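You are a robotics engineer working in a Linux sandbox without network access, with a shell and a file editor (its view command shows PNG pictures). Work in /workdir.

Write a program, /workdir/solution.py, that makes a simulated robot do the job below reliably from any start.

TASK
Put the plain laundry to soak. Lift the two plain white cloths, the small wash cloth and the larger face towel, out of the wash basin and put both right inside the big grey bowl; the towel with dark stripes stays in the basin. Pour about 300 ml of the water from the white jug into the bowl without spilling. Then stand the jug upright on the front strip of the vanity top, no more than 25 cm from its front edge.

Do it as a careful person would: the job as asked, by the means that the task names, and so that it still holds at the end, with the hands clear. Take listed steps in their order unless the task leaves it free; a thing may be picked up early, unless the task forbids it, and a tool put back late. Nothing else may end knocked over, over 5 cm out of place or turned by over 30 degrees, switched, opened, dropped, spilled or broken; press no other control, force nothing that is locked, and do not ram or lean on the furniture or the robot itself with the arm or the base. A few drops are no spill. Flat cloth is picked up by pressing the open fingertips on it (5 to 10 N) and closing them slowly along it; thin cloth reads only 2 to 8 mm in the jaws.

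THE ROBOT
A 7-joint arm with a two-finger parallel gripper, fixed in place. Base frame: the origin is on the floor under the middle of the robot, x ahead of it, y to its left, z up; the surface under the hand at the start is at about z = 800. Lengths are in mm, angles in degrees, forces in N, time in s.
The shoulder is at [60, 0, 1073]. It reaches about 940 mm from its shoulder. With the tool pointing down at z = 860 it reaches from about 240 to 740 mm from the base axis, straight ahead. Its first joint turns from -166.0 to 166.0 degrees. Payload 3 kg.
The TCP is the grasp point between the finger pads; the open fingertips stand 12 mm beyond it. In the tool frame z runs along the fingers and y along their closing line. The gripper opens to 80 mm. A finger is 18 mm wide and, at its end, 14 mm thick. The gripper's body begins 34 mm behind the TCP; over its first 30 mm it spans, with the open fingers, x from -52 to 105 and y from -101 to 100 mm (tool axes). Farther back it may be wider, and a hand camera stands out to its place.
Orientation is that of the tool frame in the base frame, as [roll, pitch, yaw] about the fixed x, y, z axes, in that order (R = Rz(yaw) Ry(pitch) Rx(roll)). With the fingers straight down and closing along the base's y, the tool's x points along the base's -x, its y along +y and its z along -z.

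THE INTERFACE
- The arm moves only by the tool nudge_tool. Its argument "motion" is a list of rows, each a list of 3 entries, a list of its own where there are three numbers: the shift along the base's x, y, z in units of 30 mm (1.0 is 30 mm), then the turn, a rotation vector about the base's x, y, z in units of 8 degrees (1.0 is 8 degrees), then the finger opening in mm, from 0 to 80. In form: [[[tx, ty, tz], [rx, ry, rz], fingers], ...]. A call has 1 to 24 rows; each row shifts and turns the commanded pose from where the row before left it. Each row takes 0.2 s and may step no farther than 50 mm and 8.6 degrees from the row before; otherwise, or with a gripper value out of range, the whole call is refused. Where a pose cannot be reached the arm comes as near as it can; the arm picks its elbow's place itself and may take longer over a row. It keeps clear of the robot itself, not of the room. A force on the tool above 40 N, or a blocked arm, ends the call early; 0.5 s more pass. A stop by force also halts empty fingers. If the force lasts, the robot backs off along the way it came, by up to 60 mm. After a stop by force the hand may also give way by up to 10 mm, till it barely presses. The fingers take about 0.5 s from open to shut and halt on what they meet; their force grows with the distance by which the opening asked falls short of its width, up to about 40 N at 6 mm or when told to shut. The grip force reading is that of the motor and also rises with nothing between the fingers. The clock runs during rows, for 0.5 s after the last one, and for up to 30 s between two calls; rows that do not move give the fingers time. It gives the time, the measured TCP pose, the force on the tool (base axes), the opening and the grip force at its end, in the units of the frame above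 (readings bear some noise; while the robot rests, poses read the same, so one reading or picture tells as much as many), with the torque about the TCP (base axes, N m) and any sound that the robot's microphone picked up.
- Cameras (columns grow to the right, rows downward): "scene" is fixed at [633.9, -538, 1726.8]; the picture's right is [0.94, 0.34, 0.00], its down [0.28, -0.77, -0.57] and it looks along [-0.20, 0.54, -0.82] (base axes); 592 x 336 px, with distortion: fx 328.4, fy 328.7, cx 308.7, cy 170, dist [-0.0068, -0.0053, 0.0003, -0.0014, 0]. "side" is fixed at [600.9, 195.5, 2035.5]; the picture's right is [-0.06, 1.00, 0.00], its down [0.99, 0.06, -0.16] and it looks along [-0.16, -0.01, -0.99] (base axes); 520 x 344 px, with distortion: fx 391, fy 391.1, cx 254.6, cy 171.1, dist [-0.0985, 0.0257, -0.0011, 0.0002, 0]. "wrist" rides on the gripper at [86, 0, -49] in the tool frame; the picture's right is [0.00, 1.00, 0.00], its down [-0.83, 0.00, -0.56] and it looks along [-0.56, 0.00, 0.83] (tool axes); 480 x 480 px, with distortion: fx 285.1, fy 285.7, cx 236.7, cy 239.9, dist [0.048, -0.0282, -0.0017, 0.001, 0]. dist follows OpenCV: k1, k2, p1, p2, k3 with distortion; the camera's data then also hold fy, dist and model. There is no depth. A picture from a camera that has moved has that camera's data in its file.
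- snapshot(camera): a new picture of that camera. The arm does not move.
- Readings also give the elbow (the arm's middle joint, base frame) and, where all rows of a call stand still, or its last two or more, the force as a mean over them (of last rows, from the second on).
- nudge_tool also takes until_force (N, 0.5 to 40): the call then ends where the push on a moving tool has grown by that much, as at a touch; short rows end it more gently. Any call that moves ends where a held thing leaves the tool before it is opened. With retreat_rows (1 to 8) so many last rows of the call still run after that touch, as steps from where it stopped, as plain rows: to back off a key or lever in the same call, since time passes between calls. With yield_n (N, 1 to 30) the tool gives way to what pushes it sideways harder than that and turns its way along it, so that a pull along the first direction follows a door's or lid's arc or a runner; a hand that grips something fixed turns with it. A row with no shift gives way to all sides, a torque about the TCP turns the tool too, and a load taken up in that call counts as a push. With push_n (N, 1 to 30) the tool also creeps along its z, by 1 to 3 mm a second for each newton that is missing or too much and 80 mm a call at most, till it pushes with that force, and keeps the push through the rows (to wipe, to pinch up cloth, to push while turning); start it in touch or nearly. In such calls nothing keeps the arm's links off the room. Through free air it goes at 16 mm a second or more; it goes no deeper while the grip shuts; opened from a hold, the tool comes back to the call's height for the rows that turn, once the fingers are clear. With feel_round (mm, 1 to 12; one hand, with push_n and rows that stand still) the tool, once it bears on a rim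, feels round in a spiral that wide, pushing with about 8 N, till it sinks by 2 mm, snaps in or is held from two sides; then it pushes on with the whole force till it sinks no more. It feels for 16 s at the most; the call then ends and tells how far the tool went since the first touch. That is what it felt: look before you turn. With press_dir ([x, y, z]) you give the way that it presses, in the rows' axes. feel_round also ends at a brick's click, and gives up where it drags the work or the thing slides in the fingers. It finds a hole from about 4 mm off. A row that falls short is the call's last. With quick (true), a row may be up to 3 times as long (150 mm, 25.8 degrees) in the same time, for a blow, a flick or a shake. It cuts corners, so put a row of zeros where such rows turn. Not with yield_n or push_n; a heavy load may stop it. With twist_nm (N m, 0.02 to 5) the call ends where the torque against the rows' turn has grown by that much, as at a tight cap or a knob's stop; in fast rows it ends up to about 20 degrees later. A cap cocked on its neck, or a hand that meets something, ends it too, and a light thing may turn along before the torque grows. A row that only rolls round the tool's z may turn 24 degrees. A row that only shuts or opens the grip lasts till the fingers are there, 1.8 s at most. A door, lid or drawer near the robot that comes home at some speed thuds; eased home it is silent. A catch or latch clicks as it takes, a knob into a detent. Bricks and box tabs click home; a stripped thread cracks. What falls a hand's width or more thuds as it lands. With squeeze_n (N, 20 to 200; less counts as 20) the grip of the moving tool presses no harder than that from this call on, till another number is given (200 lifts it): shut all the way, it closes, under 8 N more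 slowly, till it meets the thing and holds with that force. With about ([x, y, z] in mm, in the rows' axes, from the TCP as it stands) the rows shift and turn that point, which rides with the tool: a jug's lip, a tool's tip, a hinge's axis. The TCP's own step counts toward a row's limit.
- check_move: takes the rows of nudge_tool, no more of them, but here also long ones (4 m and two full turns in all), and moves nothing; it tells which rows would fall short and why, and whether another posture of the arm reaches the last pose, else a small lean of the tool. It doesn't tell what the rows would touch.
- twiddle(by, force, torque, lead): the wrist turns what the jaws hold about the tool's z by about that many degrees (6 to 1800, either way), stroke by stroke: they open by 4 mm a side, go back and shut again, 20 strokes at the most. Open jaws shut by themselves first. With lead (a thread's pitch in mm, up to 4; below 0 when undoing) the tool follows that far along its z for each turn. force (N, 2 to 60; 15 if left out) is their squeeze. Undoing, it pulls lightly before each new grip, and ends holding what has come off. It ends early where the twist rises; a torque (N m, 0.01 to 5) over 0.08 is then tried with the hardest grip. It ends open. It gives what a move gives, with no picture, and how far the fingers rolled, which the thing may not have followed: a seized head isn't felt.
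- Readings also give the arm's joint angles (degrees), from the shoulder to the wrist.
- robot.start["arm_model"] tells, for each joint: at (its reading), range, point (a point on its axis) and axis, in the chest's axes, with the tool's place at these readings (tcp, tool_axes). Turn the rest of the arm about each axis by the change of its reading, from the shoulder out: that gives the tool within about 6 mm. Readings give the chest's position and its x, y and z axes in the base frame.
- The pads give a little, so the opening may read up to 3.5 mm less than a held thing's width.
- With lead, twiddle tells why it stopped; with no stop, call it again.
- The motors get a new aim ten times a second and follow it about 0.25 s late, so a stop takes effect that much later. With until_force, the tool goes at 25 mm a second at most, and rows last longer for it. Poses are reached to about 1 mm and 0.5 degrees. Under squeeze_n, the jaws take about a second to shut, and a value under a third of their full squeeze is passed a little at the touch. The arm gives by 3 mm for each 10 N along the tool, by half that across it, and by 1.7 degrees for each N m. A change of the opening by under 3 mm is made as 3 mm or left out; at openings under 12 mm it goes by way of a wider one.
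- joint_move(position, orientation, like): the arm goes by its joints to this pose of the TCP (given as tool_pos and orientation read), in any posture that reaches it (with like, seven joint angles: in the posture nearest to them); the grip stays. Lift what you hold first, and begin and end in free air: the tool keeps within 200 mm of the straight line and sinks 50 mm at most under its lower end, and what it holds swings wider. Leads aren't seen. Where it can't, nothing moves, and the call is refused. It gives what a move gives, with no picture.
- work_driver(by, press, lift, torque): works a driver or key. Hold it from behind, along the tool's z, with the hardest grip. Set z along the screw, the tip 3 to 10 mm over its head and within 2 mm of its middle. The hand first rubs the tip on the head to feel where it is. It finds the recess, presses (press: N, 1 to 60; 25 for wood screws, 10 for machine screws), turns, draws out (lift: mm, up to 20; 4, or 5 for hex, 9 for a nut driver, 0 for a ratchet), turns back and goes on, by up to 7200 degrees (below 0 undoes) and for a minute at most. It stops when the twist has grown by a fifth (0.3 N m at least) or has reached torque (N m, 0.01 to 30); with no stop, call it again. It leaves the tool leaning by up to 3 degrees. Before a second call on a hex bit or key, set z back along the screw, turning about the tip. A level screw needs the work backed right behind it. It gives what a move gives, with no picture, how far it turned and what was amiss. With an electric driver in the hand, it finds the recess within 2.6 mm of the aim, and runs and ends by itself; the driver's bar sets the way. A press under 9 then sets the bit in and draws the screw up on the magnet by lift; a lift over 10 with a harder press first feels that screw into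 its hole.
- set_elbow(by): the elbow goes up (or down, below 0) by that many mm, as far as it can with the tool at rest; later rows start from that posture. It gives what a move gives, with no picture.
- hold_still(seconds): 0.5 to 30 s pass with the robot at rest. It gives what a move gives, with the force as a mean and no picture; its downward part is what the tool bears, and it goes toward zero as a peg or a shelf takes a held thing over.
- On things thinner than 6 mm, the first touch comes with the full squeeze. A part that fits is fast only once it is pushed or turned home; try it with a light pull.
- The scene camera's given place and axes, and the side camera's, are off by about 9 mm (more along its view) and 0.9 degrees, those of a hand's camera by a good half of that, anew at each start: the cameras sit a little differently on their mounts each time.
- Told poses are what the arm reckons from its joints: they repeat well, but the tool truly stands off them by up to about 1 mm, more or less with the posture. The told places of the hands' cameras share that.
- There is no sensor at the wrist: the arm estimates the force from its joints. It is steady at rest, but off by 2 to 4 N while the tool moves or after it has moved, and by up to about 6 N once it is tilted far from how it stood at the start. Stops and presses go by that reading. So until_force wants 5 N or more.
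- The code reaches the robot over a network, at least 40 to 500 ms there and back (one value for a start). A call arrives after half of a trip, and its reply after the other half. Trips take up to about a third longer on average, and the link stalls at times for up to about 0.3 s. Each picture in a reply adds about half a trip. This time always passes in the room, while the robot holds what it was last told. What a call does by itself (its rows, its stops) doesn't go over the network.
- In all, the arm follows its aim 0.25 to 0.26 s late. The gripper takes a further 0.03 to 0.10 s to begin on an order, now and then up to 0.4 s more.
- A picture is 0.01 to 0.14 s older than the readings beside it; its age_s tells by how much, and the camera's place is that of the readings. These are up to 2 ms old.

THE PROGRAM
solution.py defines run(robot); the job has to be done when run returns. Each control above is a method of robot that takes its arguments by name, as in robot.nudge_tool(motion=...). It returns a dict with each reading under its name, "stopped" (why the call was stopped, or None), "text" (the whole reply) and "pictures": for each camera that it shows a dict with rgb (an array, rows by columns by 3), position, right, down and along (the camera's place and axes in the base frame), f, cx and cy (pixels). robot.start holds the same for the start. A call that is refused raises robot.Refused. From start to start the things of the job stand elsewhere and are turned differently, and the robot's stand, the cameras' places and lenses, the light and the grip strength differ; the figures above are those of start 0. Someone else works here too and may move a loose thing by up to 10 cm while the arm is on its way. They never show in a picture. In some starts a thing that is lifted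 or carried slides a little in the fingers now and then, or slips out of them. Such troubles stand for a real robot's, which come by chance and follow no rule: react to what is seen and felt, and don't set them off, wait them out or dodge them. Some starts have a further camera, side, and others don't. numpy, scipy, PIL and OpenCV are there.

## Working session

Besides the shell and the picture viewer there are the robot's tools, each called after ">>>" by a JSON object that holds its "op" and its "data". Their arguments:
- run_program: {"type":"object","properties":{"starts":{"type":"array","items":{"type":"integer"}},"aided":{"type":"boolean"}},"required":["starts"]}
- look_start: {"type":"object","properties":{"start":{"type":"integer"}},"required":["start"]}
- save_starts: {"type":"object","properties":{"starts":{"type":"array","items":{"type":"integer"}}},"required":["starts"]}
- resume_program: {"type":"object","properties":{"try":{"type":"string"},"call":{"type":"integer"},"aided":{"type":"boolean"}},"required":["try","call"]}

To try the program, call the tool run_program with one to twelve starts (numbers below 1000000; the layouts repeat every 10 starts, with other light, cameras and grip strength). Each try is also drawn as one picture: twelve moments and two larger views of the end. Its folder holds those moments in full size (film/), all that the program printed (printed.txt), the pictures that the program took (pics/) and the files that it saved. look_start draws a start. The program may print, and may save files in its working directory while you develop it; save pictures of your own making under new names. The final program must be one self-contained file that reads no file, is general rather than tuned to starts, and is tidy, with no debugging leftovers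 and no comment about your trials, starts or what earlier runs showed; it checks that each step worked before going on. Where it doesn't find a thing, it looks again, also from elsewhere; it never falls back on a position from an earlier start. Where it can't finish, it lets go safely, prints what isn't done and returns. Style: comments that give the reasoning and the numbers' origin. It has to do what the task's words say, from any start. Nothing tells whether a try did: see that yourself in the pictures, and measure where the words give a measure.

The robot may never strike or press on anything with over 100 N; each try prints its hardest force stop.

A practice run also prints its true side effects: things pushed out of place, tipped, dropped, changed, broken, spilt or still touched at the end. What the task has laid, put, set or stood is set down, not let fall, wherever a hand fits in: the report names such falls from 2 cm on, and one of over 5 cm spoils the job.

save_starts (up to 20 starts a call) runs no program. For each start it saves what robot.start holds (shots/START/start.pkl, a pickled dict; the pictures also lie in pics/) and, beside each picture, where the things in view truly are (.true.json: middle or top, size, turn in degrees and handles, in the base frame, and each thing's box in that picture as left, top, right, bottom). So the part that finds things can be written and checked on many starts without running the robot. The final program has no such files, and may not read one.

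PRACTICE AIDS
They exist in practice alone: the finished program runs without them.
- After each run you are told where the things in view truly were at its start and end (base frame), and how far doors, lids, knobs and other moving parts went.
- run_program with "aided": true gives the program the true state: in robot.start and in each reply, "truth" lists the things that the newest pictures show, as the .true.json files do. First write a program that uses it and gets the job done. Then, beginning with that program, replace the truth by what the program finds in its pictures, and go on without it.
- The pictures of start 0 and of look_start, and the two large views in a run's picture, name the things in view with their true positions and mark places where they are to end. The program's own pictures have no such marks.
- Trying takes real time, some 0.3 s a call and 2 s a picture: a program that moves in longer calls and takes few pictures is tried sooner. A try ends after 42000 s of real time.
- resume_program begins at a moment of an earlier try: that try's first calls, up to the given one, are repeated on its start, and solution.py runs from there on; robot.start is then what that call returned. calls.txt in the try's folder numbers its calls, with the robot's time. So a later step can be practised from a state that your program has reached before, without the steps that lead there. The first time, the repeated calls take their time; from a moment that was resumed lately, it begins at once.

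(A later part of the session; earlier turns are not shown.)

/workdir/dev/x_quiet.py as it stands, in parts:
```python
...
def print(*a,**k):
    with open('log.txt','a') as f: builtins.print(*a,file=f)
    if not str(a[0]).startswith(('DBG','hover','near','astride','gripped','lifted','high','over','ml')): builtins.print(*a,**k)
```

```bash
cd /workdir && sed -n 1,520p solution.py
```

```text
"""Put the plain laundry to soak.

1. Survey: find the bowl, the vanity's front edge, the basin and the jug by matching their
   outlines in the pictures, and calibrate the hand camera on the jug's rim.
2. Laundry: build a height map of the basin from several views, find the dark stripes, and
   carry the cloth that lies well away from them into the bowl, piece by piece.
3. Water: read the level in the jug, tilt it till all but 300 ml less can stay in it, stand it
   on the front strip, and read the level again to see what was really poured.

Lengths are in mm and angles in degrees; poses are 4 x 4 matrices in the robot's base frame.
"""
from contextlib import suppress
from itertools import combinations, product

import cv2
import numpy as np
from scipy import ndimage
from scipy.optimize import least_squares
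from scipy.spatial import cKDTree
from scipy.spatial.transform import Rotation

# --- Sizes of the things, measured in rectified pictures of the hand camera. ---
TOP_GUESS = 800.0                       # from the task; the true height is found by the camera

BOWL_HALF = np.array([180.0, 160.0])    # outer edge of the rim, a rounded rectangle
BOWL_CORNER, BOWL_RIM, BOWL_HEIGHT = 97.0, 18.0, 150.0
BOWL_SLOPE = 0.16                       # the wall draws in by 23 mm down to the bottom

JUG_HEIGHT = 145.0                      # jug frame: origin under its middle, x to the spout
JUG_RIM = 58.8                          # radius of the bright line on top of the rim
JUG_INSIDE, JUG_SLOPE = 48.1, 0.0585    # inner radius at the foot, and its growth with height
JUG_WALL, JUG_FLOOR = 2.5, 3.0
SPOUT, SPOUT_SPAN = 11.0, 42.0          # how far the spout stands out, and over what half angle
HANDLE_OUT, HANDLE_TOP, HANDLE_FOOT, HANDLE_ROD = 93.4, 131.5, 40.0, 5.5

# Vanity frame: origin on the front edge before the basin's middle, x to the back, z up.
BASIN_MIDDLE = np.array([450.0, 0.0])
BASIN_HALF = np.array([170.0, 270.0])   # its rim is a superellipse of the fourth order
BASIN_DEPTH, BASIN_SHAPE = 118.0, 3.75  # depth = 118 (1 - r ** 3.75), r being 1 at the rim
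KEEP_OUT = np.array([                   # generous boxes round what is fixed or kept there
    [[570, -45, -20], [800, 75, 190]],      # tap, with its lever
    [[545, -490, 250], [800, 120, 1200]],   # jacket hung over the basin
    [[400, -1300, -20], [800, -490, 130]],  # tray with beakers
    [[540, -1300, -20], [800, -560, 400]],  # bottles behind the tray and on the cabinet
    [[280, 285, 180], [800, 500, 600]],     # hair dryer
    [[620, 190, -20], [800, 500, 300]],     # bottle in the corner
    [[-600, 385, -800], [800, 500, 1200]],  # side wall
    [[760, -1300, -20], [900, 500, 1200]],  # back wall
], float)

# --- The hand, from the robot's description. ---
DOWN = np.diag([-1.0, 1.0, -1.0])       # fingers straight down, closing along the base's y
CAMERA_PLACE = np.array([86.0, 0.0, -49.0])
CAMERA_LEAN = 34.2                      # the hand camera looks this far off the tool's z
FINGERTIP = 12.0


class GiveUp(Exception):
    """A step cannot be done safely."""


# ------------------------------------------------------------------------------------------
# Geometry
# ------------------------------------------------------------------------------------------

def turn(axis, degrees):
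    return Rotation.from_euler(axis, degrees, degrees=True).as_matrix()


def pose(place, axes=np.eye(3)):
    matrix = np.eye(4)
    matrix[:3, :3], matrix[:3, 3] = axes, place
    return matrix


def offset_pose(values):
    """The pose for a shift and a rotation vector, six numbers in all."""
    return pose(values[:3], Rotation.from_rotvec(values[3:], degrees=True).as_matrix())


def raised(matrix, by):
    return pose([0, 0, by]) @ matrix


def into_base(frame, points):
    return np.asarray(points, float) @ frame[:3, :3].T + frame[:3, 3]


def into_frame(frame, points):
    return (np.asarray(points, float) - frame[:3, 3]) @ frame[:3, :3]


def heading(vector):
    return np.degrees(np.arctan2(vector[1], vector[0]))


def wrapped(degrees):
    return (degrees + 180.0) % 360.0 - 180.0


def ring(radius, degrees, z=0.0):
    radius, angle, z = np.broadcast_arrays(radius, np.radians(degrees), z)
    return np.stack([radius * np.cos(angle), radius * np.sin(angle), z], -1)


def gap(a, b):
    """Distance and angle between two poses."""
    return (np.linalg.norm(a[:3, 3] - b[:3, 3]),
            np.degrees(Rotation.from_matrix(a[:3, :3] @ b[:3, :3].T).magnitude()))


def flat_distance(a, b):
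    return np.linalg.norm(a[:2, 3] - b[:2, 3])


def grid(middle, half, step):
    """Points (x, y) of a regular grid; its first index runs along x."""
    half = np.broadcast_to(half, 2)
    axes = [m + step * np.arange(-round(h / step), round(h / step) + 1)
            for m, h in zip(middle, half)]
    return np.stack(np.meshgrid(*axes, indexing="ij"), -1).astype(float)


def at_height(xy, z):
    xy = np.asarray(xy, float)
    return np.concatenate([xy, np.broadcast_to(z, xy.shape[:-1])[..., None]], -1)


def box_distance(offset, half):
    """Signed distance from a box that is centred on the origin."""
    out = np.abs(offset) - half
    return np.linalg.norm(np.maximum(out, 0), axis=-1) + np.minimum(out.max(-1), 0)


def outside_bowl(bowl, points):
    """How far points lie outside the outer edge of the bowl's rim, seen from above."""
    return box_distance(into_frame(bowl, points)[..., :2], BOWL_HALF - BOWL_CORNER) - BOWL_CORNER


def basin_radius(xy):
    return (((xy - BASIN_MIDDLE) / BASIN_HALF) ** 4).sum(-1) ** 0.25


def vanity_height(xy):
    return -BASIN_DEPTH * (1 - np.minimum(basin_radius(xy), 1) ** BASIN_SHAPE)


def evenly(curve, spacing=2.0):
    """A closed curve, resampled at equal steps."""
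    curve = np.vstack([curve, curve[:1]])
    run_up = np.r_[0, np.cumsum(np.linalg.norm(np.diff(curve, axis=0), axis=1))]
    steps = np.arange(0, run_up[-1], spacing)
    return np.stack([np.interp(steps, run_up, column) for column in curve.T], -1)


def bowl_outline(inset):
    spokes = ring(1.0, np.arange(0.5, 360))[:, :2]
    return evenly(np.sign(spokes) * (BOWL_HALF - BOWL_CORNER) + spokes * (BOWL_CORNER - inset))


def basin_outline():
    spokes = ring(1.0, np.arange(0.5, 360))[:, :2]
    return evenly(spokes / basin_radius(BASIN_MIDDLE + spokes)[:, None])


# ------------------------------------------------------------------------------------------
# Pictures and outlines
# ------------------------------------------------------------------------------------------

def blur(image, sigma):
    return cv2.GaussianBlur(image.astype(np.float32), (0, 0), sigma)


class View:
    """A picture with its camera. Colours are kept as logarithms, so that neither the strength
    of the light nor a colour cast changes the contrast of an edge.

    mount: how the camera truly sits against its told place (shift and turn, in its own axes).
    """

    def __init__(self, picture, mount=np.zeros(6), behind_open_jaws=False):
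        u, _, vt = np.linalg.svd(np.array([picture[k] for k in ("right", "down", "along")]).T)
        self.told = pose(picture["position"], u @ vt)
        self.focal = np.array([picture["f"], picture.get("fy", picture["f"])])
        self.centre = np.array([picture["cx"], picture["cy"]])
        self.dist = np.array(picture.get("dist", np.zeros(5)), float)
        self.log = np.log(blur(np.asarray(picture["rgb"]), 0.6) + 6.0)   # 6: damps dark grain
        self.free = np.zeros(self.log.shape[:2], np.float32)
        self.free[2:-2, 2:-2] = 1
        if behind_open_jaws:            # they hide the two lower corners
            self.free[315:, :165] = self.free[315:, -165:] = 0
        self.remount(mount)

    def remount(self, mount):
        self.pose = self.told @ offset_pose(mount)
        self.place = self.pose[:3, 3]

    def project(self, points):
        local = into_frame(self.pose, points)
        # Points far outside the picture are held at its side: the lens model folds back there.
        flat = np.clip(local[..., :2] / np.maximum(local[..., 2:], 1e-3), -1.3, 1.3)
        x, y = flat[..., 0], flat[..., 1]
        k1, k2, p1, p2, k3 = self.dist
        r2 = x * x + y * y
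        gain = 1 + r2 * (k1 + r2 * (k2 + r2 * k3))
        bent = np.stack([x * gain + 2 * p1 * x * y + p2 * (r2 + 2 * x * x),
                         y * gain + 2 * p2 * x * y + p1 * (r2 + 2 * y * y)], -1)
        return bent * self.focal + self.centre

    def at_pixels(self, pixels):
        """Colours at a 2-D array of pixels, and which of them the camera sees."""
        pixels = pixels.astype(np.float32)
        colour = cv2.remap(self.log, pixels, None, cv2.INTER_CUBIC,
                           borderMode=cv2.BORDER_REPLICATE)
        return colour, cv2.remap(self.free, pixels, None, cv2.INTER_NEAREST) > 0

    def at_points(self, points):
        return self.at_pixels(self.project(points))

    def across(self, curve, offsets):
        """Colours along short lines (offsets in pixels) that cross a curve in space."""
        pixels = self.project(curve)
        tangent = np.gradient(pixels, axis=0)
        normal = tangent[:, ::-1] * [1, -1] / (np.linalg.norm(tangent, axis=1)[:, None] + 1e-9)
        colour, seen = self.at_pixels(pixels[:, None] + normal[:, None] * offsets[:, None])
        return pixels, normal, colour, seen.all(1)


def edge_field(views, points):
    """Edge directions on a plane grid, as complex numbers of the doubled angle.

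    Doubling makes light-to-dark and dark-to-light count alike. The length levels off at 1 for
    a slope over 1.5 % per cell, so a faint rim counts as much as the edge of a hard shadow.
    """
    total, count = 0j, 0
    for view in views:
        colour, seen = view.at_points(points)
        colour = blur(colour, 0.8)
        seen = ndimage.binary_erosion(seen, iterations=2)
        channels = colour.mean(-1), 1.5 * (colour[..., 0] - colour[..., 2])
        slopes = [dx + 1j * dy for dx, dy in map(np.gradient, channels)]
        field = sum(s * s for s in slopes) / (sum(abs(s) ** 2 for s in slopes) + 0.015 ** 2)
        total, count = total + field * seen, count + seen
    return total / np.maximum(count, 1)


def match_outline(views, curves, middle, reach, step, yaws=(0.0,), allowed=None):
    """The level pose, within reach of middle and at its height, at which closed curves lie best
    along edges in the pictures. The score is 1 if they do so all round, and 0 for clutter."""
    cells = int(max(np.linalg.norm(c, axis=1).max() for c in curves) / step) + 2
    points = at_height(grid(middle[:2], (round(reach / step) + cells) * step, step), middle[2])
    field = edge_field(views, points)
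    field = np.dstack([field.real, field.imag]).astype(np.float32)
    places = points[cells:-cells, cells:-cells]
    barred = 0.0 if allowed is None else ~allowed(places)
    lines = [c[:, 0] + 1j * c[:, 1] for c in curves]
    outline = np.concatenate(lines)
    tangent = np.concatenate([np.gradient(line) for line in lines])
    best = -np.inf, None
    for yaw in yaws:
        spin = np.exp(1j * np.radians(yaw))
        spots = np.round(outline * spin / step) + cells * (1 + 1j)
        doubled = -(tangent * spin / abs(tangent)) ** 2
        template = np.zeros((2 * cells + 1, 2 * cells + 1, 2), np.float32)
        np.add.at(template, (spots.real.astype(int), spots.imag.astype(int)),
                  np.c_[doubled.real, doubled.imag] / len(outline))
        scores = blur(cv2.matchTemplate(field, template, cv2.TM_CCORR), 0.6) - barred
        spot = np.unravel_index(scores.argmax(), scores.shape)
        if scores[spot] > best[0]:
            best = scores[spot], pose(places[spot], turn("z", yaw))
    return best


def match_bowl(views, middle, reach):
    """The bowl, by the outer and the inner edge of its rim: coarsely at any turn, then finely."""
    rim = [bowl_outline(0.0), bowl_outline(BOWL_RIM)]
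    _, rough = match_outline(views, rim, np.add(middle, [0, 0, BOWL_HEIGHT]), reach, 5.0,
                             np.arange(0, 180, 6))
    score, fine = match_outline(views, rim, rough[:3, 3], 12, 3.0,
                                heading(rough[:, 0]) + np.arange(-5, 6))
    return score, raised(fine, -BOWL_HEIGHT)


def match_jug(views, middle, reach, step, allowed=None):
    """The place of the jug's foot, by the circle of its rim."""
    circle = ring(JUG_RIM, np.arange(360))[:, :2]
    score, found = match_outline(views, [circle], np.add(middle, [0, 0, JUG_HEIGHT]), reach, step,
                                 allowed=allowed)
    return score, found[:3, 3] - [0, 0, JUG_HEIGHT]


def match_front_edge(views, bowl):
    """A frame on the vanity's front edge, x pointing over the top, and the length of it seen.

    The edge is the longest straight line between robot and bowl along which dark floor turns
    into light top. It can be no nearer than 90 mm to the middle of either.
    """
    def search(yaws, middle, reach, step):
        best = 0.0, yaws[0], middle
        for yaw in yaws:
            frame = pose(bowl[:3, 3], turn("z", yaw))
            xy = grid([middle, 0], [reach, 650], step)[:, ::3]
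            points = into_base(frame, at_height(xy, 0.0))
            rise = 0.0
            for view in views:
                colour, seen = view.at_points(points)
                red = colour[..., 0]
                rise = rise + (np.tanh((red[2:] - red[:-2]) / 0.5) * seen[2:] * seen[:-2]).sum(1)
            offsets = xy[1:-1, 0, 0]
            rise *= offsets > into_frame(frame, [0, 0, 0])[0] + 90
            best = max(best, (rise.max() * 3 * step, yaw, offsets[rise.argmax()]))
        return best

    length, yaw, offset = search(heading(bowl[:, 3]) + np.arange(-80, 81, 0.7), -260, 170, 5.0)
    _, yaw, offset = search(yaw + np.arange(-1.5, 1.6, 0.1), offset, 15, 1.5)
    return length, pose(bowl[:3, 3], turn("z", yaw)) @ pose([offset, 0, 0])


def match_basin(views, edge):
    """The vanity frame. The front edge leaves only the basin's place along it open."""
    def in_line(places):
        return abs(into_frame(edge, places)[..., 0] - BASIN_MIDDLE[0]) < 25

    score, found = match_outline(views, [basin_outline()], into_base(edge, [*BASIN_MIDDLE, 0]),
                                 700, 3.0, [heading(edge[:, 0])], in_line)
    return score, edge @ pose([0, into_frame(edge, found[:3, 3])[1], 0])


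# ------------------------------------------------------------------------------------------
# Measuring the jug
# ------------------------------------------------------------------------------------------

def rim_curve(degrees):
    spout = SPOUT * np.maximum(1 - np.hypot(wrapped(degrees), 5) / SPOUT_SPAN, 0) ** 2 / 0.78
    return ring(JUG_RIM + spout, degrees, JUG_HEIGHT)


def edge_strength(view, curve):
    """How sharply the colour changes across each point of a curve: 0 not at all, 1 clearly."""
    _, _, colour, seen = view.across(curve, np.array([-1.0, 1.0]))
    return np.tanh(np.linalg.norm(colour[:, 1] - colour[:, 0], axis=1) / 0.15) * seen


def rod_sides(view, axis):
    """The two edges that a camera sees of the handle's round rod."""
    side = np.cross(np.gradient(axis, axis=0), axis - view.place)
    side *= HANDLE_ROD / np.linalg.norm(side, axis=1)[:, None]
    return axis + side, axis - side


def rim_line(view, curve, reach):
    """Finds the thin bright line of the rim within reach (pixels) of where it is expected.
    Gives the pixels, the directions across the line, and by how much it stands out."""
    offsets = np.arange(-reach - 2, reach + 2.01, 0.25)
    pixels, normal, colour, seen = view.across(curve, offsets)
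    light = colour.mean(-1)
    ridge = light[:, 8:-8] - np.maximum(light[:, :-16], light[:, 16:])
    return pixels + normal * offsets[8:-8][ridge.argmax(1), None], normal, ridge.max(1) * seen


def jug_heading(views, foot):
    """Which way the spout points, by its bulge in the rim and the handle's top bar opposite."""
    bar = ring(np.linspace(JUG_RIM + 6, HANDLE_OUT - 5, 12), 180, HANDLE_TOP)
    spout = rim_curve(np.arange(-20, 21, 2))
    yaws = np.arange(-180.0, 180.0)
    scores = np.zeros(len(yaws))
    for i, yaw in enumerate(yaws):
        jug = pose(foot, turn("z", yaw))
        for view in views:
            sides = [edge_strength(view, s).mean() for s in rod_sides(view, into_base(jug, bar))]
            line = np.maximum(rim_line(view, into_base(jug, spout), 1)[2], 0)
            scores[i] += (sum(sides) + np.tanh(line / 0.05).mean()) / (3 * len(views))
    scores = ndimage.gaussian_filter1d(scores, 1.0, mode="wrap")
    return scores.max(), yaws[scores.argmax()]


def fit_rim(views, feet, yaw, mount, free_mount):
    """Fits the jug's place to its rim line, and with free_mount the camera's mounting as well.
    feet tells where each view by itself shows the jug.

    The rim's known size gives its distance in each view; views from several sides, slants and
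    distances agree on one place only if the camera's mounting is right. Gives the jug's pose,
    the mounting, and the least share of the rim that any view shows within a pixel of the fit.
    """
    jug = pose(np.mean(feet, axis=0), turn("z", yaw))
    rim = rim_curve(np.arange(45, 316, 3)) @ jug[:3, :3].T     # the round part only
    spread = np.array([4, 4, 7, 0.5, 0.5, 0.5])                # of the mounting, from the task
    values = np.r_[jug[:3, 3], mount] if free_mount else jug[:3, 3]

    def misses(values):
        for view in views:
            view.remount(values[3:] if free_mount else mount)
        return [((view.project(rim + values[:3]) - pixels) * normal).sum(1)[strength > 0.03]
                for view, (pixels, normal, strength) in zip(views, lines)]

    def residuals(values):
        return np.concatenate(misses(values) + ([values[3:] / spread] if free_mount else []))

    for reach in (8, 4, 2):
        lines = [rim_line(view, rim + foot, reach) for view, foot in zip(views, feet)]
        if sum((line[2] > 0.03).sum() for line in lines) < 20:
            return jug, mount, 0.0
        values = least_squares(residuals, values, loss="soft_l1", f_scale=0.5).x
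        share = min((abs(miss) < 1).sum() / len(rim) for miss in misses(values))
        feet = [values[:3]] * len(views)
    return pose(values[:3], jug[:3, :3]), values[3:] if free_mount else mount, share


def near_side(view, jug):
    """The edges that the hand camera sees of a jug in the fingers: both flanks of the cone, the
    near arcs of foot and rim, and the three straight stretches of the handle."""
    eye, foot = into_frame(jug, view.place), JUG_INSIDE + JUG_WALL
    half = np.degrees(np.arccos(min((foot + JUG_SLOPE * eye[2]) / np.linalg.norm(eye[:2]), 1)))
    arc, heights = heading(eye) + np.linspace(-half, half, 18), np.linspace(8, 120, 15)
    curves = [ring(foot + JUG_SLOPE * heights, flank, heights) for flank in arc[[0, -1]]]
    curves += [ring(foot, arc), ring(JUG_RIM + 1.1, arc, JUG_HEIGHT + 1.7)]     # the rim's bead
    curves = [into_base(jug, curve) for curve in curves]
    for ends in ([[64, HANDLE_TOP], [82, HANDLE_TOP]], [[58, HANDLE_FOOT], [76, HANDLE_FOOT]],
                 [[HANDLE_OUT, 115], [HANDLE_OUT - 3, 55]]):
        out, up = np.linspace(*ends, 8).T
        curves += rod_sides(view, into_base(jug, ring(out, 180, up)))
    return curves


def nearest_edge(view, curve, reach):
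    """The clearest edge within reach (pixels) of each point of a curve, near ones preferred.
    Gives the pixels, the directions across the curve, and where an edge was found."""
    offsets = np.arange(-reach - 1, reach + 1.01, 0.5)
    pixels, normal, colour, seen = view.across(curve, offsets)
    offsets = offsets[2:-2]
    step = (np.tanh(np.linalg.norm(colour[:, 4:] - colour[:, :-4], axis=-1) / 0.3)
            * np.exp(-(offsets / reach) ** 2))
    return pixels + normal * offsets[step.argmax(1), None], normal, seen & (step.max(1) > 0.06)


def fit_hold(view, hand, hold):
    """Corrects hold, the hand's pose in the jug frame, by the jug's edges in the hand camera.
    Also gives how sharp the fitted edges are: about 0.8 if they are the jug's, 0.55 if only its
    flanks fit. It finds them from 6 mm off."""
    jug_in_hand = np.linalg.inv(hold)
    spread = np.array([5, 1.5, 5, 2, 5, 4])     # it can slide and turn along the pads, not across

    def edges(values):
        return near_side(view, hand @ offset_pose(values) @ jug_in_hand)

    def misses(values):
        return np.concatenate([((view.project(curve) - pixels) * normal).sum(1)[found]
                               for curve, (pixels, normal, found) in zip(edges(values), seen)])

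    values = np.zeros(6)
    for reach in (36, 24, 16, 10, 6, 4):
        seen = [nearest_edge(view, curve, reach) for curve in edges(values)]
        values = least_squares(lambda v: np.r_[misses(v), 2 * v / spread], values, loss="cauchy",
                               f_scale=reach / 3).x
    sharp = np.mean([edge_strength(view, curve).mean() for curve in edges(values)])
    return np.linalg.inv(offset_pose(values) @ jug_in_hand), sharp


def water_line(view, jug):
    """Height of the water above the jug's foot, read on the far wall, or None.

    Water tints the wall green. Lamp light and shade differ along red-blue, which the weights
    0.72 and 0.28 cancel, so shadows leave no step in this measure; water leaves one of 0.04.
    """
    heights = np.arange(130.0, -6.0, -0.5)[:, None]
    far_side = heading(jug[:3, 3] - view.place) + np.arange(-45, 45, 0.5)
    wall = jug[:3, 3] + ring(JUG_INSIDE + JUG_SLOPE * heights, far_side, heights)
    colour, seen = view.at_points(wall)
    # Only what is seen through the mouth counts, not the near rim and the outside below it.
    share = (jug[2, 3] + JUG_HEIGHT - view.place[2]) / (wall[..., 2:] - view.place[2])
    at_mouth = view.place + (wall - view.place) * share - jug[:3, 3]
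    seen &= np.linalg.norm(at_mouth[..., :2], axis=-1) < JUG_RIM - 5
    tint = colour @ np.array([-0.72, 1.0, -0.28])
    step = (ndimage.gaussian_filter1d(tint, 2.2, axis=0, order=1) * seen).mean(1)
    return heights[step.argmax(), 0] if step.max() > 0.0015 else None


def jug_volume(level):
    """Millilitres under a level, the jug being a cone."""
    low, high = JUG_INSIDE + JUG_SLOPE * np.array([JUG_FLOOR, max(level, JUG_FLOOR)])
    return np.pi * (high ** 3 - low ** 3) / (3 * JUG_SLOPE) / 1000


# ------------------------------------------------------------------------------------------
# Seeing the cloth
# ------------------------------------------------------------------------------------------

CELL = 3.0              # of the height maps: about two pixels from where the hand looks
LEAST_PIECE = 3500.0    # mm2: a third of what the crumpled wash cloth covers


def relief(views, ground, highest):
    """Points on whatever lies over a grid of ground points, up to highest above it.

    White cloth in a white basin shows only by its folds and hems. Each line of sight is
    searched for the height at which these edges fall together in all views. The arm's shadow
    and the wet gloss move from view to view, so they seldom fall together.
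    """
    rays = np.mean([view.place for view in views], axis=0) - ground
    rays /= rays[..., 2:]
    lifts = np.arange(-6.0, highest, 3.0)
    scores = []
    for lift in lifts:
        edges = []
        for view in views:
            colour, seen = view.at_points(ground + lift * rays)
            dx, dy = np.gradient(blur(colour.mean(-1), 0.6))
            edges.append((dx + 1j * dy) * seen / np.sqrt(dx * dx + dy * dy + 0.022 ** 2))
        scores.append(np.min([blur((a * b.conj()).real, 1.7)
                              for a, b in combinations(edges, 2)], axis=0))
    found = lifts[np.argmax(scores, 0)]
    lift = ndimage.median_filter(found, 5)
    peak = np.max(scores, 0) - np.maximum(np.median(scores, 0), 0)      # 0.03 from grain alone
    sure = (peak > 0.06) & (abs(found - lift) < 7) & (lift > 7)
    # Chance matches come in specks and strips under 15 mm wide; cloth comes in patches.
    patches = ndimage.uniform_filter(sure.astype(float), 9) > 0.72
    return (ground + lift[..., None] * rays)[sure & ndimage.maximum_filter(patches, 7)]


def stripe_contrast(light):
```

>>> {"op": "run_program", "data": {"starts": [110,111,112,113,114,115,116,117,118,119], "aided": false}}

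```text
start 110: the program ran to its end; ended at 206 s after 119 calls; force stops 0; side effects: none; picture: runs/035_start110/film.png
truly, at the start (base frame, mm): small wash cloth middle [757.0, 257.0, 710.0], its own corners [[727.0, 152.0, 753.0], [799.0, 206.0, 717.0], [744.0, 366.0, 689.0], [779.0, 371.0, 688.0]], 26% lying open; soaking bowl middle [438.0, -58.0, 869.0], turned -89.0 degrees; white face towel middle [745.0, 306.0, 716.0], its own corners [[851.0, 358.0, 751.0], [753.0, 374.0, 700.0], [608.0, 283.0, 713.0], [623.0, 344.0, 706.0]], 21% lying open; white jug middle [416.0, 364.0, 867.0], turned -131.0 degrees; front strip of the vanity top top [383.0, 191.0, 794.0], turned -89.0 degrees
truly, at the end (base frame, mm): small wash cloth middle [436.0, -65.0, 821.0], its own corners [[408.0, -106.0, 800.0], [462.0, -75.0, 815.0], [407.0, -11.0, 803.0], [459.0, -26.0, 800.0]], 15% lying open; soaking bowl middle [438.0, -58.0, 869.0], turned -89.0 degrees; white face towel middle [441.0, -48.0, 835.0], its own corners [[460.0, -70.0, 814.0], [435.0, 15.0, 804.0], [348.0, -102.0, 801.0], [396.0, -80.0, 806.0]], 16% lying open; white jug middle [360.0, 362.0, 867.0], turned -130.0 degrees; front strip of the vanity top top [383.0, 191.0, 794.0], turned -89.0 degrees
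truly, parts that move: dryer switch slides from 0 (shut) to 12 (open) mm: -0 at the start, -0 to -0 on the way, -0 at the end; tap lever turns from 0 (shut) to 25 (open) degrees: -0 at the start, -0 to -0 on the way, -0 at the end; tap swivel turns from -45 (shut) to 45 (open) degrees: 31 at the start, 31 to 31 on the way, 31 at the end
The plain cloths are in the bowl, and the striped towel is still in the basin.
286 of the jug's 413 ml are poured, and it stands 125 mm from the front edge.

start 111: the program ran to its end; ended at 185 s after 101 calls; force stops 0; side effects: none; picture: runs/035_start111/film.png
truly, at the start (base frame, mm): small wash cloth middle [675.0, -417.0, 720.0], its own corners [[582.0, -475.0, 763.0], [671.0, -483.0, 728.0], [739.0, -328.0, 700.0], [769.0, -348.0, 698.0]], 26% lying open; soaking bowl middle [227.0, -433.0, 880.0], turned -132.0 degrees; white face towel middle [700.0, -374.0, 727.0], its own corners [[813.0, -407.0, 762.0], [752.0, -329.0, 711.0], [583.0, -298.0, 724.0], [635.0, -262.0, 716.0]], 21% lying open; white jug middle [380.0, -173.0, 877.0], turned -106.0 degrees; bar of soap middle [153.0, -709.0, 829.0], turned -132.0 degrees; rubber basin plug middle [225.0, -639.0, 820.0], turned -132.0 degrees; soap dish middle [153.0, -709.0, 817.0], turned -132.0 degrees
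truly, at the end (base frame, mm): small wash cloth middle [222.0, -455.0, 833.0], its own corners [[205.0, -462.0, 811.0], [230.0, -491.0, 826.0], [251.0, -379.0, 811.0], [250.0, -447.0, 811.0]], 15% lying open; soaking bowl middle [227.0, -433.0, 880.0], turned -132.0 degrees; white face towel middle [242.0, -437.0, 844.0], its own corners [[239.0, -486.0, 811.0], [272.0, -398.0, 811.0], [166.0, -379.0, 811.0], [176.0, -416.0, 811.0]], 15% lying open; white jug middle [414.0, -151.0, 877.0], turned -106.0 degrees; front strip of the vanity top top [355.0, -213.0, 805.0], turned -132.0 degrees
truly, parts that move: tap lever turns from 0 (shut) to 25 (open) degrees: -0 at the start, -0 to -0 on the way, -0 at the end; tap swivel turns from -45 (shut) to 45 (open) degrees: 31 at the start, 31 to 31 on the way, 31 at the end
The plain cloths are in the bowl, and the striped towel is still in the basin.
306 of the jug's 395 ml are poured, and it stands 126 mm from the front edge.

start 112: the program ran to its end; ended at 244 s after 122 calls; force stops 0; side effects: none; picture: runs/035_start112/film.png
truly, at the start (base frame, mm): small wash cloth middle [852.0, 84.0, 715.0], its own corners [[814.0, -19.0, 758.0], [890.0, 29.0, 722.0], [849.0, 194.0, 694.0], [884.0, 196.0, 693.0]], 26% lying open; soaking bowl middle [507.0, -202.0, 874.0], turned -94.0 degrees; white face towel middle [845.0, 133.0, 722.0], its own corners [[955.0, 176.0, 756.0], [859.0, 201.0, 706.0], [707.0, 122.0, 719.0], [726.0, 182.0, 711.0]], 21% lying open; white jug middle [527.0, 242.0, 872.0], turned 90.0 degrees; front strip of the vanity top top [475.0, 50.0, 800.0], turned -94.0 degrees
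truly, at the end (base frame, mm): small wash cloth middle [522.0, -198.0, 866.0], its own corners [[530.0, -209.0, 853.0], [553.0, -207.0, 886.0], [490.0, -141.0, 819.0], [532.0, -185.0, 852.0]], 18% lying open; soaking bowl middle [507.0, -202.0, 874.0], turned -94.0 degrees; white face towel middle [513.0, -199.0, 826.0], its own corners [[500.0, -213.0, 805.0], [507.0, -176.0, 813.0], [417.0, -231.0, 806.0], [461.0, -241.0, 806.0]], 14% lying open; white jug middle [481.0, 244.0, 872.0], turned 90.0 degrees; front strip of the vanity top top [475.0, 50.0, 800.0], turned -94.0 degrees
truly, parts that move: tap lever turns from 0 (shut) to 25 (open) degrees: -0 at the start, -0 to -0 on the way, -0 at the end; tap swivel turns from -45 (shut) to 45 (open) degrees: 31 at the start, 31 to 31 on the way, 31 at the end; hand wash pump slides from 0 (shut) to 11 (open) mm: -0 at the start, -0 to -0 on the way, -0 at the end
The plain cloths are in the bowl, and the striped towel is still in the basin.
304 of the jug's 397 ml are poured, and it stands 124 mm from the front edge.

start 113: the program ran to its end; ended at 189 s after 103 calls; force stops 0; side effects: none; picture: runs/035_start113/film.png
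truly, at the start (base frame, mm): small wash cloth middle [781.0, 86.0, 717.0], its own corners [[754.0, -20.0, 760.0], [825.0, 35.0, 725.0], [767.0, 195.0, 697.0], [802.0, 200.0, 695.0]], 26% lying open; soaking bowl middle [468.0, -234.0, 877.0], turned -88.0 degrees; white face towel middle [769.0, 134.0, 724.0], its own corners [[874.0, 188.0, 759.0], [776.0, 203.0, 708.0], [633.0, 109.0, 721.0], [646.0, 171.0, 713.0]], 21% lying open; white jug middle [361.0, 166.0, 874.0], turned 91.0 degrees; front strip of the vanity top top [409.0, 14.0, 802.0], turned -88.0 degrees
truly, at the end (base frame, mm): small wash cloth middle [471.0, -251.0, 830.0], its own corners [[470.0, -305.0, 808.0], [488.0, -259.0, 853.0], [447.0, -234.0, 824.0], [467.0, -224.0, 808.0]], 15% lying open; soaking bowl middle [468.0, -234.0, 877.0], turned -88.0 degrees; white face towel middle [470.0, -221.0, 844.0], its own corners [[494.0, -241.0, 816.0], [456.0, -182.0, 810.0], [408.0, -176.0, 808.0], [418.0, -274.0, 812.0]], 16% lying open; white jug middle [398.0, 168.0, 874.0], turned 90.0 degrees; front strip of the vanity top top [409.0, 14.0, 802.0], turned -88.0 degrees
truly, parts that move: tap lever turns from 0 (shut) to 25 (open) degrees: -0 at the start, -0 to -0 on the way, -0 at the end; tap swivel turns from -45 (shut) to 45 (open) degrees: 31 at the start, 31 to 31 on the way, 31 at the end; hand wash pump slides from 0 (shut) to 11 (open) mm: -0 at the start, -0 to -0 on the way, -0 at the end
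The plain cloths are in the bowl, and the striped towel is still in the basin.
316 of the jug's 405 ml are poured, and it stands 124 mm from the front edge.

start 114: the program ran to its end; ended at 218 s after 102 calls; force stops 0; side effects: none; picture: runs/035_start114/film.png
truly, at the start (base frame, mm): small wash cloth middle [781.0, 55.0, 719.0], its own corners [[742.0, -48.0, 762.0], [818.0, 0.0, 727.0], [779.0, 165.0, 699.0], [814.0, 166.0, 697.0]], 26% lying open; soaking bowl middle [433.0, -228.0, 879.0], turned -95.0 degrees; white face towel middle [775.0, 104.0, 726.0], its own corners [[885.0, 146.0, 761.0], [789.0, 172.0, 710.0], [636.0, 94.0, 723.0], [656.0, 154.0, 715.0]], 21% lying open; white jug middle [392.0, 117.0, 876.0], turned -6.0 degrees; front strip of the vanity top top [403.0, 25.0, 804.0], turned -95.0 degrees
truly, at the end (base frame, mm): small wash cloth middle [423.0, -258.0, 830.0], its own corners [[432.0, -281.0, 809.0], [464.0, -223.0, 838.0], [374.0, -245.0, 827.0], [434.0, -242.0, 811.0]], 19% lying open; soaking bowl middle [433.0, -228.0, 879.0], turned -95.0 degrees; white face towel middle [432.0, -215.0, 838.0], its own corners [[456.0, -262.0, 825.0], [363.0, -170.0, 812.0], [343.0, -149.0, 811.0], [357.0, -247.0, 833.0]], 17% lying open; white jug middle [425.0, 114.0, 876.0], turned -6.0 degrees; front strip of the vanity top top [403.0, 25.0, 804.0], turned -95.0 degrees
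truly, parts that move: dryer switch slides from 0 (shut) to 12 (open) mm: -0 at the start, -0 to -0 on the way, -0 at the end; tap lever turns from 0 (shut) to 25 (open) degrees: -0 at the start, -0 to -0 on the way, -0 at the end; tap swivel turns from -45 (shut) to 45 (open) degrees: 31 at the start, 31 to 31 on the way, 31 at the end; hand wash pump slides from 0 (shut) to 11 (open) mm: -0 at the start, -0 to -0 on the way, -0 at the end
The plain cloths are in the bowl, and the striped towel is still in the basin.
324 of the jug's 405 ml are poured, and it stands 126 mm from the front edge.

start 115: the program ran to its end; ended at 169 s after 100 calls; force stops 0; side effects: none; picture: runs/035_start115/film.png
truly, at the start (base frame, mm): small wash cloth middle [448.0, 698.0, 722.0], its own corners [[512.0, 609.0, 765.0], [515.0, 699.0, 730.0], [356.0, 757.0, 702.0], [374.0, 787.0, 700.0]], 26% lying open; soaking bowl middle [492.0, 252.0, 882.0], turned -38.0 degrees; white face towel middle [404.0, 720.0, 729.0], its own corners [[429.0, 835.0, 764.0], [355.0, 770.0, 713.0], [335.0, 599.0, 726.0], [296.0, 649.0, 718.0]], 21% lying open; white jug middle [210.0, 384.0, 879.0], turned 18.0 degrees; front strip of the vanity top top [264.0, 367.0, 807.0], turned -38.0 degrees
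truly, at the end (base frame, mm): small wash cloth middle [515.0, 247.0, 834.0], its own corners [[500.0, 247.0, 813.0], [545.0, 268.0, 826.0], [459.0, 241.0, 817.0], [493.0, 301.0, 815.0]], 14% lying open; soaking bowl middle [492.0, 252.0, 882.0], turned -38.0 degrees; white face towel middle [487.0, 265.0, 841.0], its own corners [[535.0, 274.0, 813.0], [449.0, 268.0, 815.0], [404.0, 211.0, 813.0], [474.0, 207.0, 817.0]], 18% lying open; white jug middle [222.0, 419.0, 879.0], turned 48.0 degrees; front strip of the vanity top top [264.0, 367.0, 807.0], turned -38.0 degrees
truly, parts that move: dryer switch slides from 0 (shut) to 12 (open) mm: -0 at the start, -0 to -0 on the way, -0 at the end; tap lever turns from 0 (shut) to 25 (open) degrees: -0 at the start, -0 to -0 on the way, -0 at the end; tap swivel turns from -45 (shut) to 45 (open) degrees: 31 at the start, 31 to 31 on the way, 31 at the end; body wash pump slides from 0 (shut) to 11 (open) mm: -0 at the start, -0 to -0 on the way, -0 at the end
The plain cloths are in the bowl, and the striped towel is still in the basin.
313 of the jug's 374 ml are poured, and it stands 126 mm from the front edge.

start 116: the program ran to its end; ended at 204 s after 118 calls; force stops 0; side effects: none; picture: runs/035_start116/film.png
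truly, at the start (base frame, mm): small wash cloth middle [605.0, 528.0, 722.0], its own corners [[651.0, 428.0, 765.0], [670.0, 516.0, 729.0], [525.0, 603.0, 701.0], [549.0, 630.0, 700.0]], 26% lying open; soaking bowl middle [563.0, 81.0, 881.0], turned -49.0 degrees; white face towel middle [565.0, 558.0, 729.0], its own corners [[613.0, 666.0, 763.0], [527.0, 616.0, 712.0], [475.0, 452.0, 726.0], [447.0, 509.0, 718.0]], 21% lying open; white jug middle [254.0, 463.0, 879.0], turned 83.0 degrees; front strip of the vanity top top [361.0, 238.0, 806.0], turned -49.0 degrees; dryer plug middle [124.0, 809.0, 1258.0], turned 41.0 degrees; hair dryer middle [256.0, 858.0, 1207.0], turned -49.0 degrees; dryer cord middle [261.0, 872.0, 1122.0]
truly, at the end (base frame, mm): small wash cloth middle [587.0, 67.0, 837.0], its own corners [[560.0, 23.0, 813.0], [608.0, 39.0, 849.0], [555.0, 80.0, 838.0], [565.0, 86.0, 813.0]], 13% lying open; soaking bowl middle [563.0, 81.0, 881.0], turned -49.0 degrees; white face towel middle [571.0, 96.0, 846.0], its own corners [[615.0, 89.0, 821.0], [525.0, 126.0, 815.0], [501.0, 47.0, 822.0], [546.0, 49.0, 831.0]], 15% lying open; white jug middle [205.0, 424.0, 879.0], turned 84.0 degrees; front strip of the vanity top top [361.0, 238.0, 806.0], turned -49.0 degrees; dryer plug middle [124.0, 809.0, 1258.0], turned 41.0 degrees
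truly, parts that move: tap lever turns from 0 (shut) to 25 (open) degrees: -0 at the start, -0 to -0 on the way, -0 at the end; tap swivel turns from -45 (shut) to 45 (open) degrees: 31 at the start, 31 to 31 on the way, 31 at the end
The plain cloths are in the bowl, and the striped towel is still in the basin.
310 of the jug's 403 ml are poured, and it stands 122 mm from the front edge.

start 117: the program ran to its end; ended at 257 s after 146 calls; force stops 0; side effects: none; picture: runs/035_start117/film.png
truly, at the start (base frame, mm): small wash cloth middle [393.0, 704.0, 723.0], its own corners [[456.0, 614.0, 766.0], [460.0, 704.0, 730.0], [301.0, 763.0, 702.0], [320.0, 793.0, 701.0]], 26% lying open; soaking bowl middle [434.0, 257.0, 882.0], turned -39.0 degrees; white face towel middle [349.0, 726.0, 730.0], its own corners [[376.0, 841.0, 764.0], [301.0, 776.0, 714.0], [279.0, 606.0, 727.0], [241.0, 656.0, 719.0]], 21% lying open; white jug middle [160.0, 538.0, 880.0], turned 153.0 degrees; front strip of the vanity top top [207.0, 374.0, 808.0], turned -39.0 degrees; rubber basin plug middle [639.0, 266.0, 823.0], turned -39.0 degrees
truly, at the end (base frame, mm): small wash cloth middle [430.0, 259.0, 872.0], its own corners [[440.0, 240.0, 861.0], [414.0, 301.0, 883.0], [410.0, 213.0, 869.0], [439.0, 276.0, 854.0]], 15% lying open; soaking bowl middle [434.0, 257.0, 882.0], turned -39.0 degrees; white face towel middle [420.0, 264.0, 830.0], its own corners [[431.0, 255.0, 814.0], [397.0, 255.0, 814.0], [379.0, 255.0, 814.0], [443.0, 184.0, 814.0]], 17% lying open; white jug middle [-18.0, 541.0, 880.0], turned 152.0 degrees; front strip of the vanity top top [207.0, 374.0, 808.0], turned -39.0 degrees
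truly, parts that move: tap lever turns from 0 (shut) to 25 (open) degrees: -0 at the start, -0 to -0 on the way, -0 at the end; tap swivel turns from -45 (shut) to 45 (open) degrees: 31 at the start, 31 to 31 on the way, 31 at the end; hand wash pump slides from 0 (shut) to 11 (open) mm: -0 at the start, -0 to -0 on the way, -0 at the end
The plain cloths are in the bowl, and the striped towel is still in the basin.
314 of the jug's 399 ml are poured, and it stands 125 mm from the front edge.

start 118: the program ran to its end; ended at 194 s after 106 calls; force stops 0; side effects: none; picture: runs/035_start118/film.png
truly, at the start (base frame, mm): small wash cloth middle [759.0, 148.0, 715.0], its own corners [[728.0, 43.0, 758.0], [800.0, 96.0, 722.0], [749.0, 258.0, 694.0], [784.0, 262.0, 692.0]], 26% lying open; soaking bowl middle [433.0, -159.0, 874.0], turned -90.0 degrees; white face towel middle [749.0, 197.0, 721.0], its own corners [[856.0, 247.0, 756.0], [759.0, 265.0, 705.0], [612.0, 177.0, 718.0], [628.0, 238.0, 710.0]], 21% lying open; white jug middle [328.0, 252.0, 871.0], turned -29.0 degrees; front strip of the vanity top top [385.0, 91.0, 799.0], turned -90.0 degrees
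truly, at the end (base frame, mm): small wash cloth middle [439.0, -198.0, 819.0], its own corners [[450.0, -231.0, 805.0], [476.0, -166.0, 806.0], [363.0, -188.0, 805.0], [473.0, -182.0, 805.0]], 24% lying open; soaking bowl middle [433.0, -159.0, 874.0], turned -90.0 degrees; white face towel middle [418.0, -137.0, 833.0], its own corners [[436.0, -177.0, 839.0], [395.0, -140.0, 811.0], [367.0, -96.0, 805.0], [391.0, -189.0, 826.0]], 16% lying open; white jug middle [400.0, 252.0, 871.0], turned -28.0 degrees; front strip of the vanity top top [385.0, 91.0, 799.0], turned -90.0 degrees
truly, parts that move: dryer switch slides from 0 (shut) to 12 (open) mm: -0 at the start, -0 to -0 on the way, -0 at the end; tap lever turns from 0 (shut) to 25 (open) degrees: -0 at the start, -0 to -0 on the way, -0 at the end; tap swivel turns from -45 (shut) to 45 (open) degrees: 31 at the start, 31 to 31 on the way, 31 at the end; hand wash pump slides from 0 (shut) to 11 (open) mm: -0 at the start, -0 to -0 on the way, -0 at the end; body wash pump slides from 0 (shut) to 11 (open) mm: -0 at the start, -0 to -0 on the way, -0 at the end
The plain cloths are in the bowl, and the striped towel is still in the basin.
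290 of the jug's 413 ml are poured, and it stands 125 mm from the front edge.

start 119: the program ran to its end; ended at 171 s after 101 calls; force stops 0; side effects: none; picture: runs/035_start119/film.png
truly, at the start (base frame, mm): small wash cloth middle [564.0, -539.0, 710.0], its own corners [[464.0, -583.0, 753.0], [551.0, -604.0, 717.0], [641.0, -461.0, 689.0], [667.0, -485.0, 688.0]], 26% lying open; soaking bowl middle [118.0, -489.0, 869.0], turned -140.0 degrees; white face towel middle [595.0, -500.0, 717.0], its own corners [[702.0, -550.0, 751.0], [653.0, -463.0, 701.0], [491.0, -408.0, 714.0], [548.0, -381.0, 706.0]], 21% lying open; white jug middle [361.0, -190.0, 867.0], turned 31.0 degrees; front strip of the vanity top top [278.0, -290.0, 795.0], turned -140.0 degrees
truly, at the end (base frame, mm): small wash cloth middle [114.0, -513.0, 823.0], its own corners [[101.0, -526.0, 801.0], [140.0, -538.0, 838.0], [117.0, -452.0, 801.0], [153.0, -485.0, 800.0]], 14% lying open; soaking bowl middle [118.0, -489.0, 869.0], turned -140.0 degrees; white face towel middle [123.0, -477.0, 831.0], its own corners [[142.0, -535.0, 800.0], [114.0, -442.0, 802.0], [116.0, -425.0, 801.0], [57.0, -476.0, 802.0]], 16% lying open; white jug middle [376.0, -206.0, 867.0], turned 32.0 degrees; front strip of the vanity top top [278.0, -290.0, 795.0], turned -140.0 degrees
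truly, parts that move: tap lever turns from 0 (shut) to 25 (open) degrees: -0 at the start, -0 to -0 on the way, -0 at the end; tap swivel turns from -45 (shut) to 45 (open) degrees: 31 at the start, 31 to 31 on the way, 31 at the end
The plain cloths are in the bowl, and the striped towel is still in the basin.
312 of the jug's 399 ml are poured, and it stands 126 mm from the front edge.
```

```bash
cd /workdir && ls runs/035_start110 runs/035_start110/film && cat > dev/judge035.py <<'EOF'
import numpy as np
# start: bowl (x,y,z,yaw), cloth corners, jug end, strip (x,y,z,yaw)
D={
110:((438,-58,869,-89),[[408,-106,800],[462,-75,815],[407,-11,803],[459,-26,800],[460,-70,814],[435,15,804],[348,-102,801],[396,-80,806]],(360,362,867),(383,191,794,-89)),
111:((227,-433,880,-132),[[205,-462,811],[230,-491,826],[251,-379,811],[250,-447,811],[239,-486,811],[272,-398,811],[166,-379,811],[176,-416,811]],(414,-151,877),(355,-213,805,-132)),
112:((507,-202,874,-94),[[530,-209,853],[553,-207,886],[490,-141,819],[532,-185,852],[500,-213,805],[507,-176,813],[417,-231,806],[461,-241,806]],(481,244,872),(475,50,800,-94)),
113:((468,-234,877,-88),[[470,-305,808],[488,-259,853],[447,-234,824],[467,-224,808],[494,-241,816],[456,-182,810],[408,-176,808],[418,-274,812]],(398,168,874),(409,14,802,-88)),
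114:((433,-228,879,-95),[[432,-281,809],[464,-223,838],[374,-245,827],[434,-242,811],[456,-262,825],[363,-170,812],[343,-149,811],[357,-247,833]],(425,114,876),(403,25,804,-95)),
115:((492,252,882,-38),[[500,247,813],[545,268,826],[459,241,817],[493,301,815],[535,274,813],[449,268,815],[404,211,813],[474,207,817]],(222,419,879),(264,367,807,-38)),
116:((563,81,881,-49),[[560,23,813],[608,39,849],[555,80,838],[565,86,813],[615,89,821],[525,126,815],[501,47,822],[546,49,831]],(205,424,879),(361,238,806,-49)),
117:((434,257,882,-39),[[440,240,861],[414,301,883],[410,213,869],[439,276,854],[431,255,814],[397,255,814],[379,255,814],[443,184,814]],(-18,541,880),(207,374,808,-39)),
118:((433,-159,874,-90),[[450,-231,805],[476,-166,806],[363,-188,805],[473,-182,805],[436,-177,839],[395,-140,811],[367,-96,805],[391,-189,826]],(400,252,871),(385,91,799,-90)),
119:((118,-489,869,-140),[[101,-526,801],[140,-538,838],[117,-452,801],[153,-485,800],[142,-535,800],[114,-442,802],[116,-425,801],[57,-476,802]],(376,-206,867),(278,-290,795,-140)),
}
def loc(f,p):
    a=np.radians(f[3]);d=np.array(p,float)[...,:2]-f[:2]
    return d@np.array([[np.cos(a),-np.sin(a)],[np.sin(a),np.cos(a)]])
for s,(b,c,j,st) in D.items():
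    l=loc(b,c)
    print(s,'cloth corners max |x|,|y| in bowl',abs(l).max(0).round(),'top z under rim',b[2]+75-max(p[2] for p in c),'jug in strip frame',loc(st,j).round(),'jug mid above top',j[2]-st[2])
EOF
python dev/judge035.py
```

```text
runs/035_start110:
calls.txt
film
film.png
pics
printed.txt
solution.py

runs/035_start110/film:
00_0s.png
01_6s.png
02_23s.png
03_47s.png
04_64s.png
05_82s.png
06_95s.png
07_113s.png
08_136s.png
09_154s.png
10_183s.png
11_206s.png
110 cloth corners max |x|,|y| in bowl [73. 91.] top z under rim 129 jug in strip frame [-171.  -20.] jug mid above top 73
111 cloth corners max |x|,|y| in bowl [56. 81.] top z under rim 129 jug in strip frame [-86.   2.] jug mid above top 72
112 cloth corners max |x|,|y| in bowl [60. 88.] top z under rim 63 jug in strip frame [-194.   -8.] jug mid above top 72
113 cloth corners max |x|,|y| in bowl [71. 58.] top z under rim 99 jug in strip frame [-154.   -6.] jug mid above top 72
114 cloth corners max |x|,|y| in bowl [71. 97.] top z under rim 116 jug in strip frame [-91.  14.] jug mid above top 72
115 cloth corners max |x|,|y| in bowl [44. 86.] top z under rim 131 jug in strip frame [-65.  15.] jug mid above top 72
116 cloth corners max |x|,|y| in bowl [61. 69.] top z under rim 107 jug in strip frame [-243.    4.] jug mid above top 73
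117 cloth corners max |x|,|y| in bowl [53. 51.] top z under rim 74 jug in strip frame [-280.  -12.] jug mid above top 72
118 cloth corners max |x|,|y| in bowl [72. 70.] top z under rim 110 jug in strip frame [-161.   15.] jug mid above top 72
119 cloth corners max |x|,|y| in bowl [40. 52.] top z under rim 106 jug in strip frame [-129.   -1.] jug mid above top 72
```

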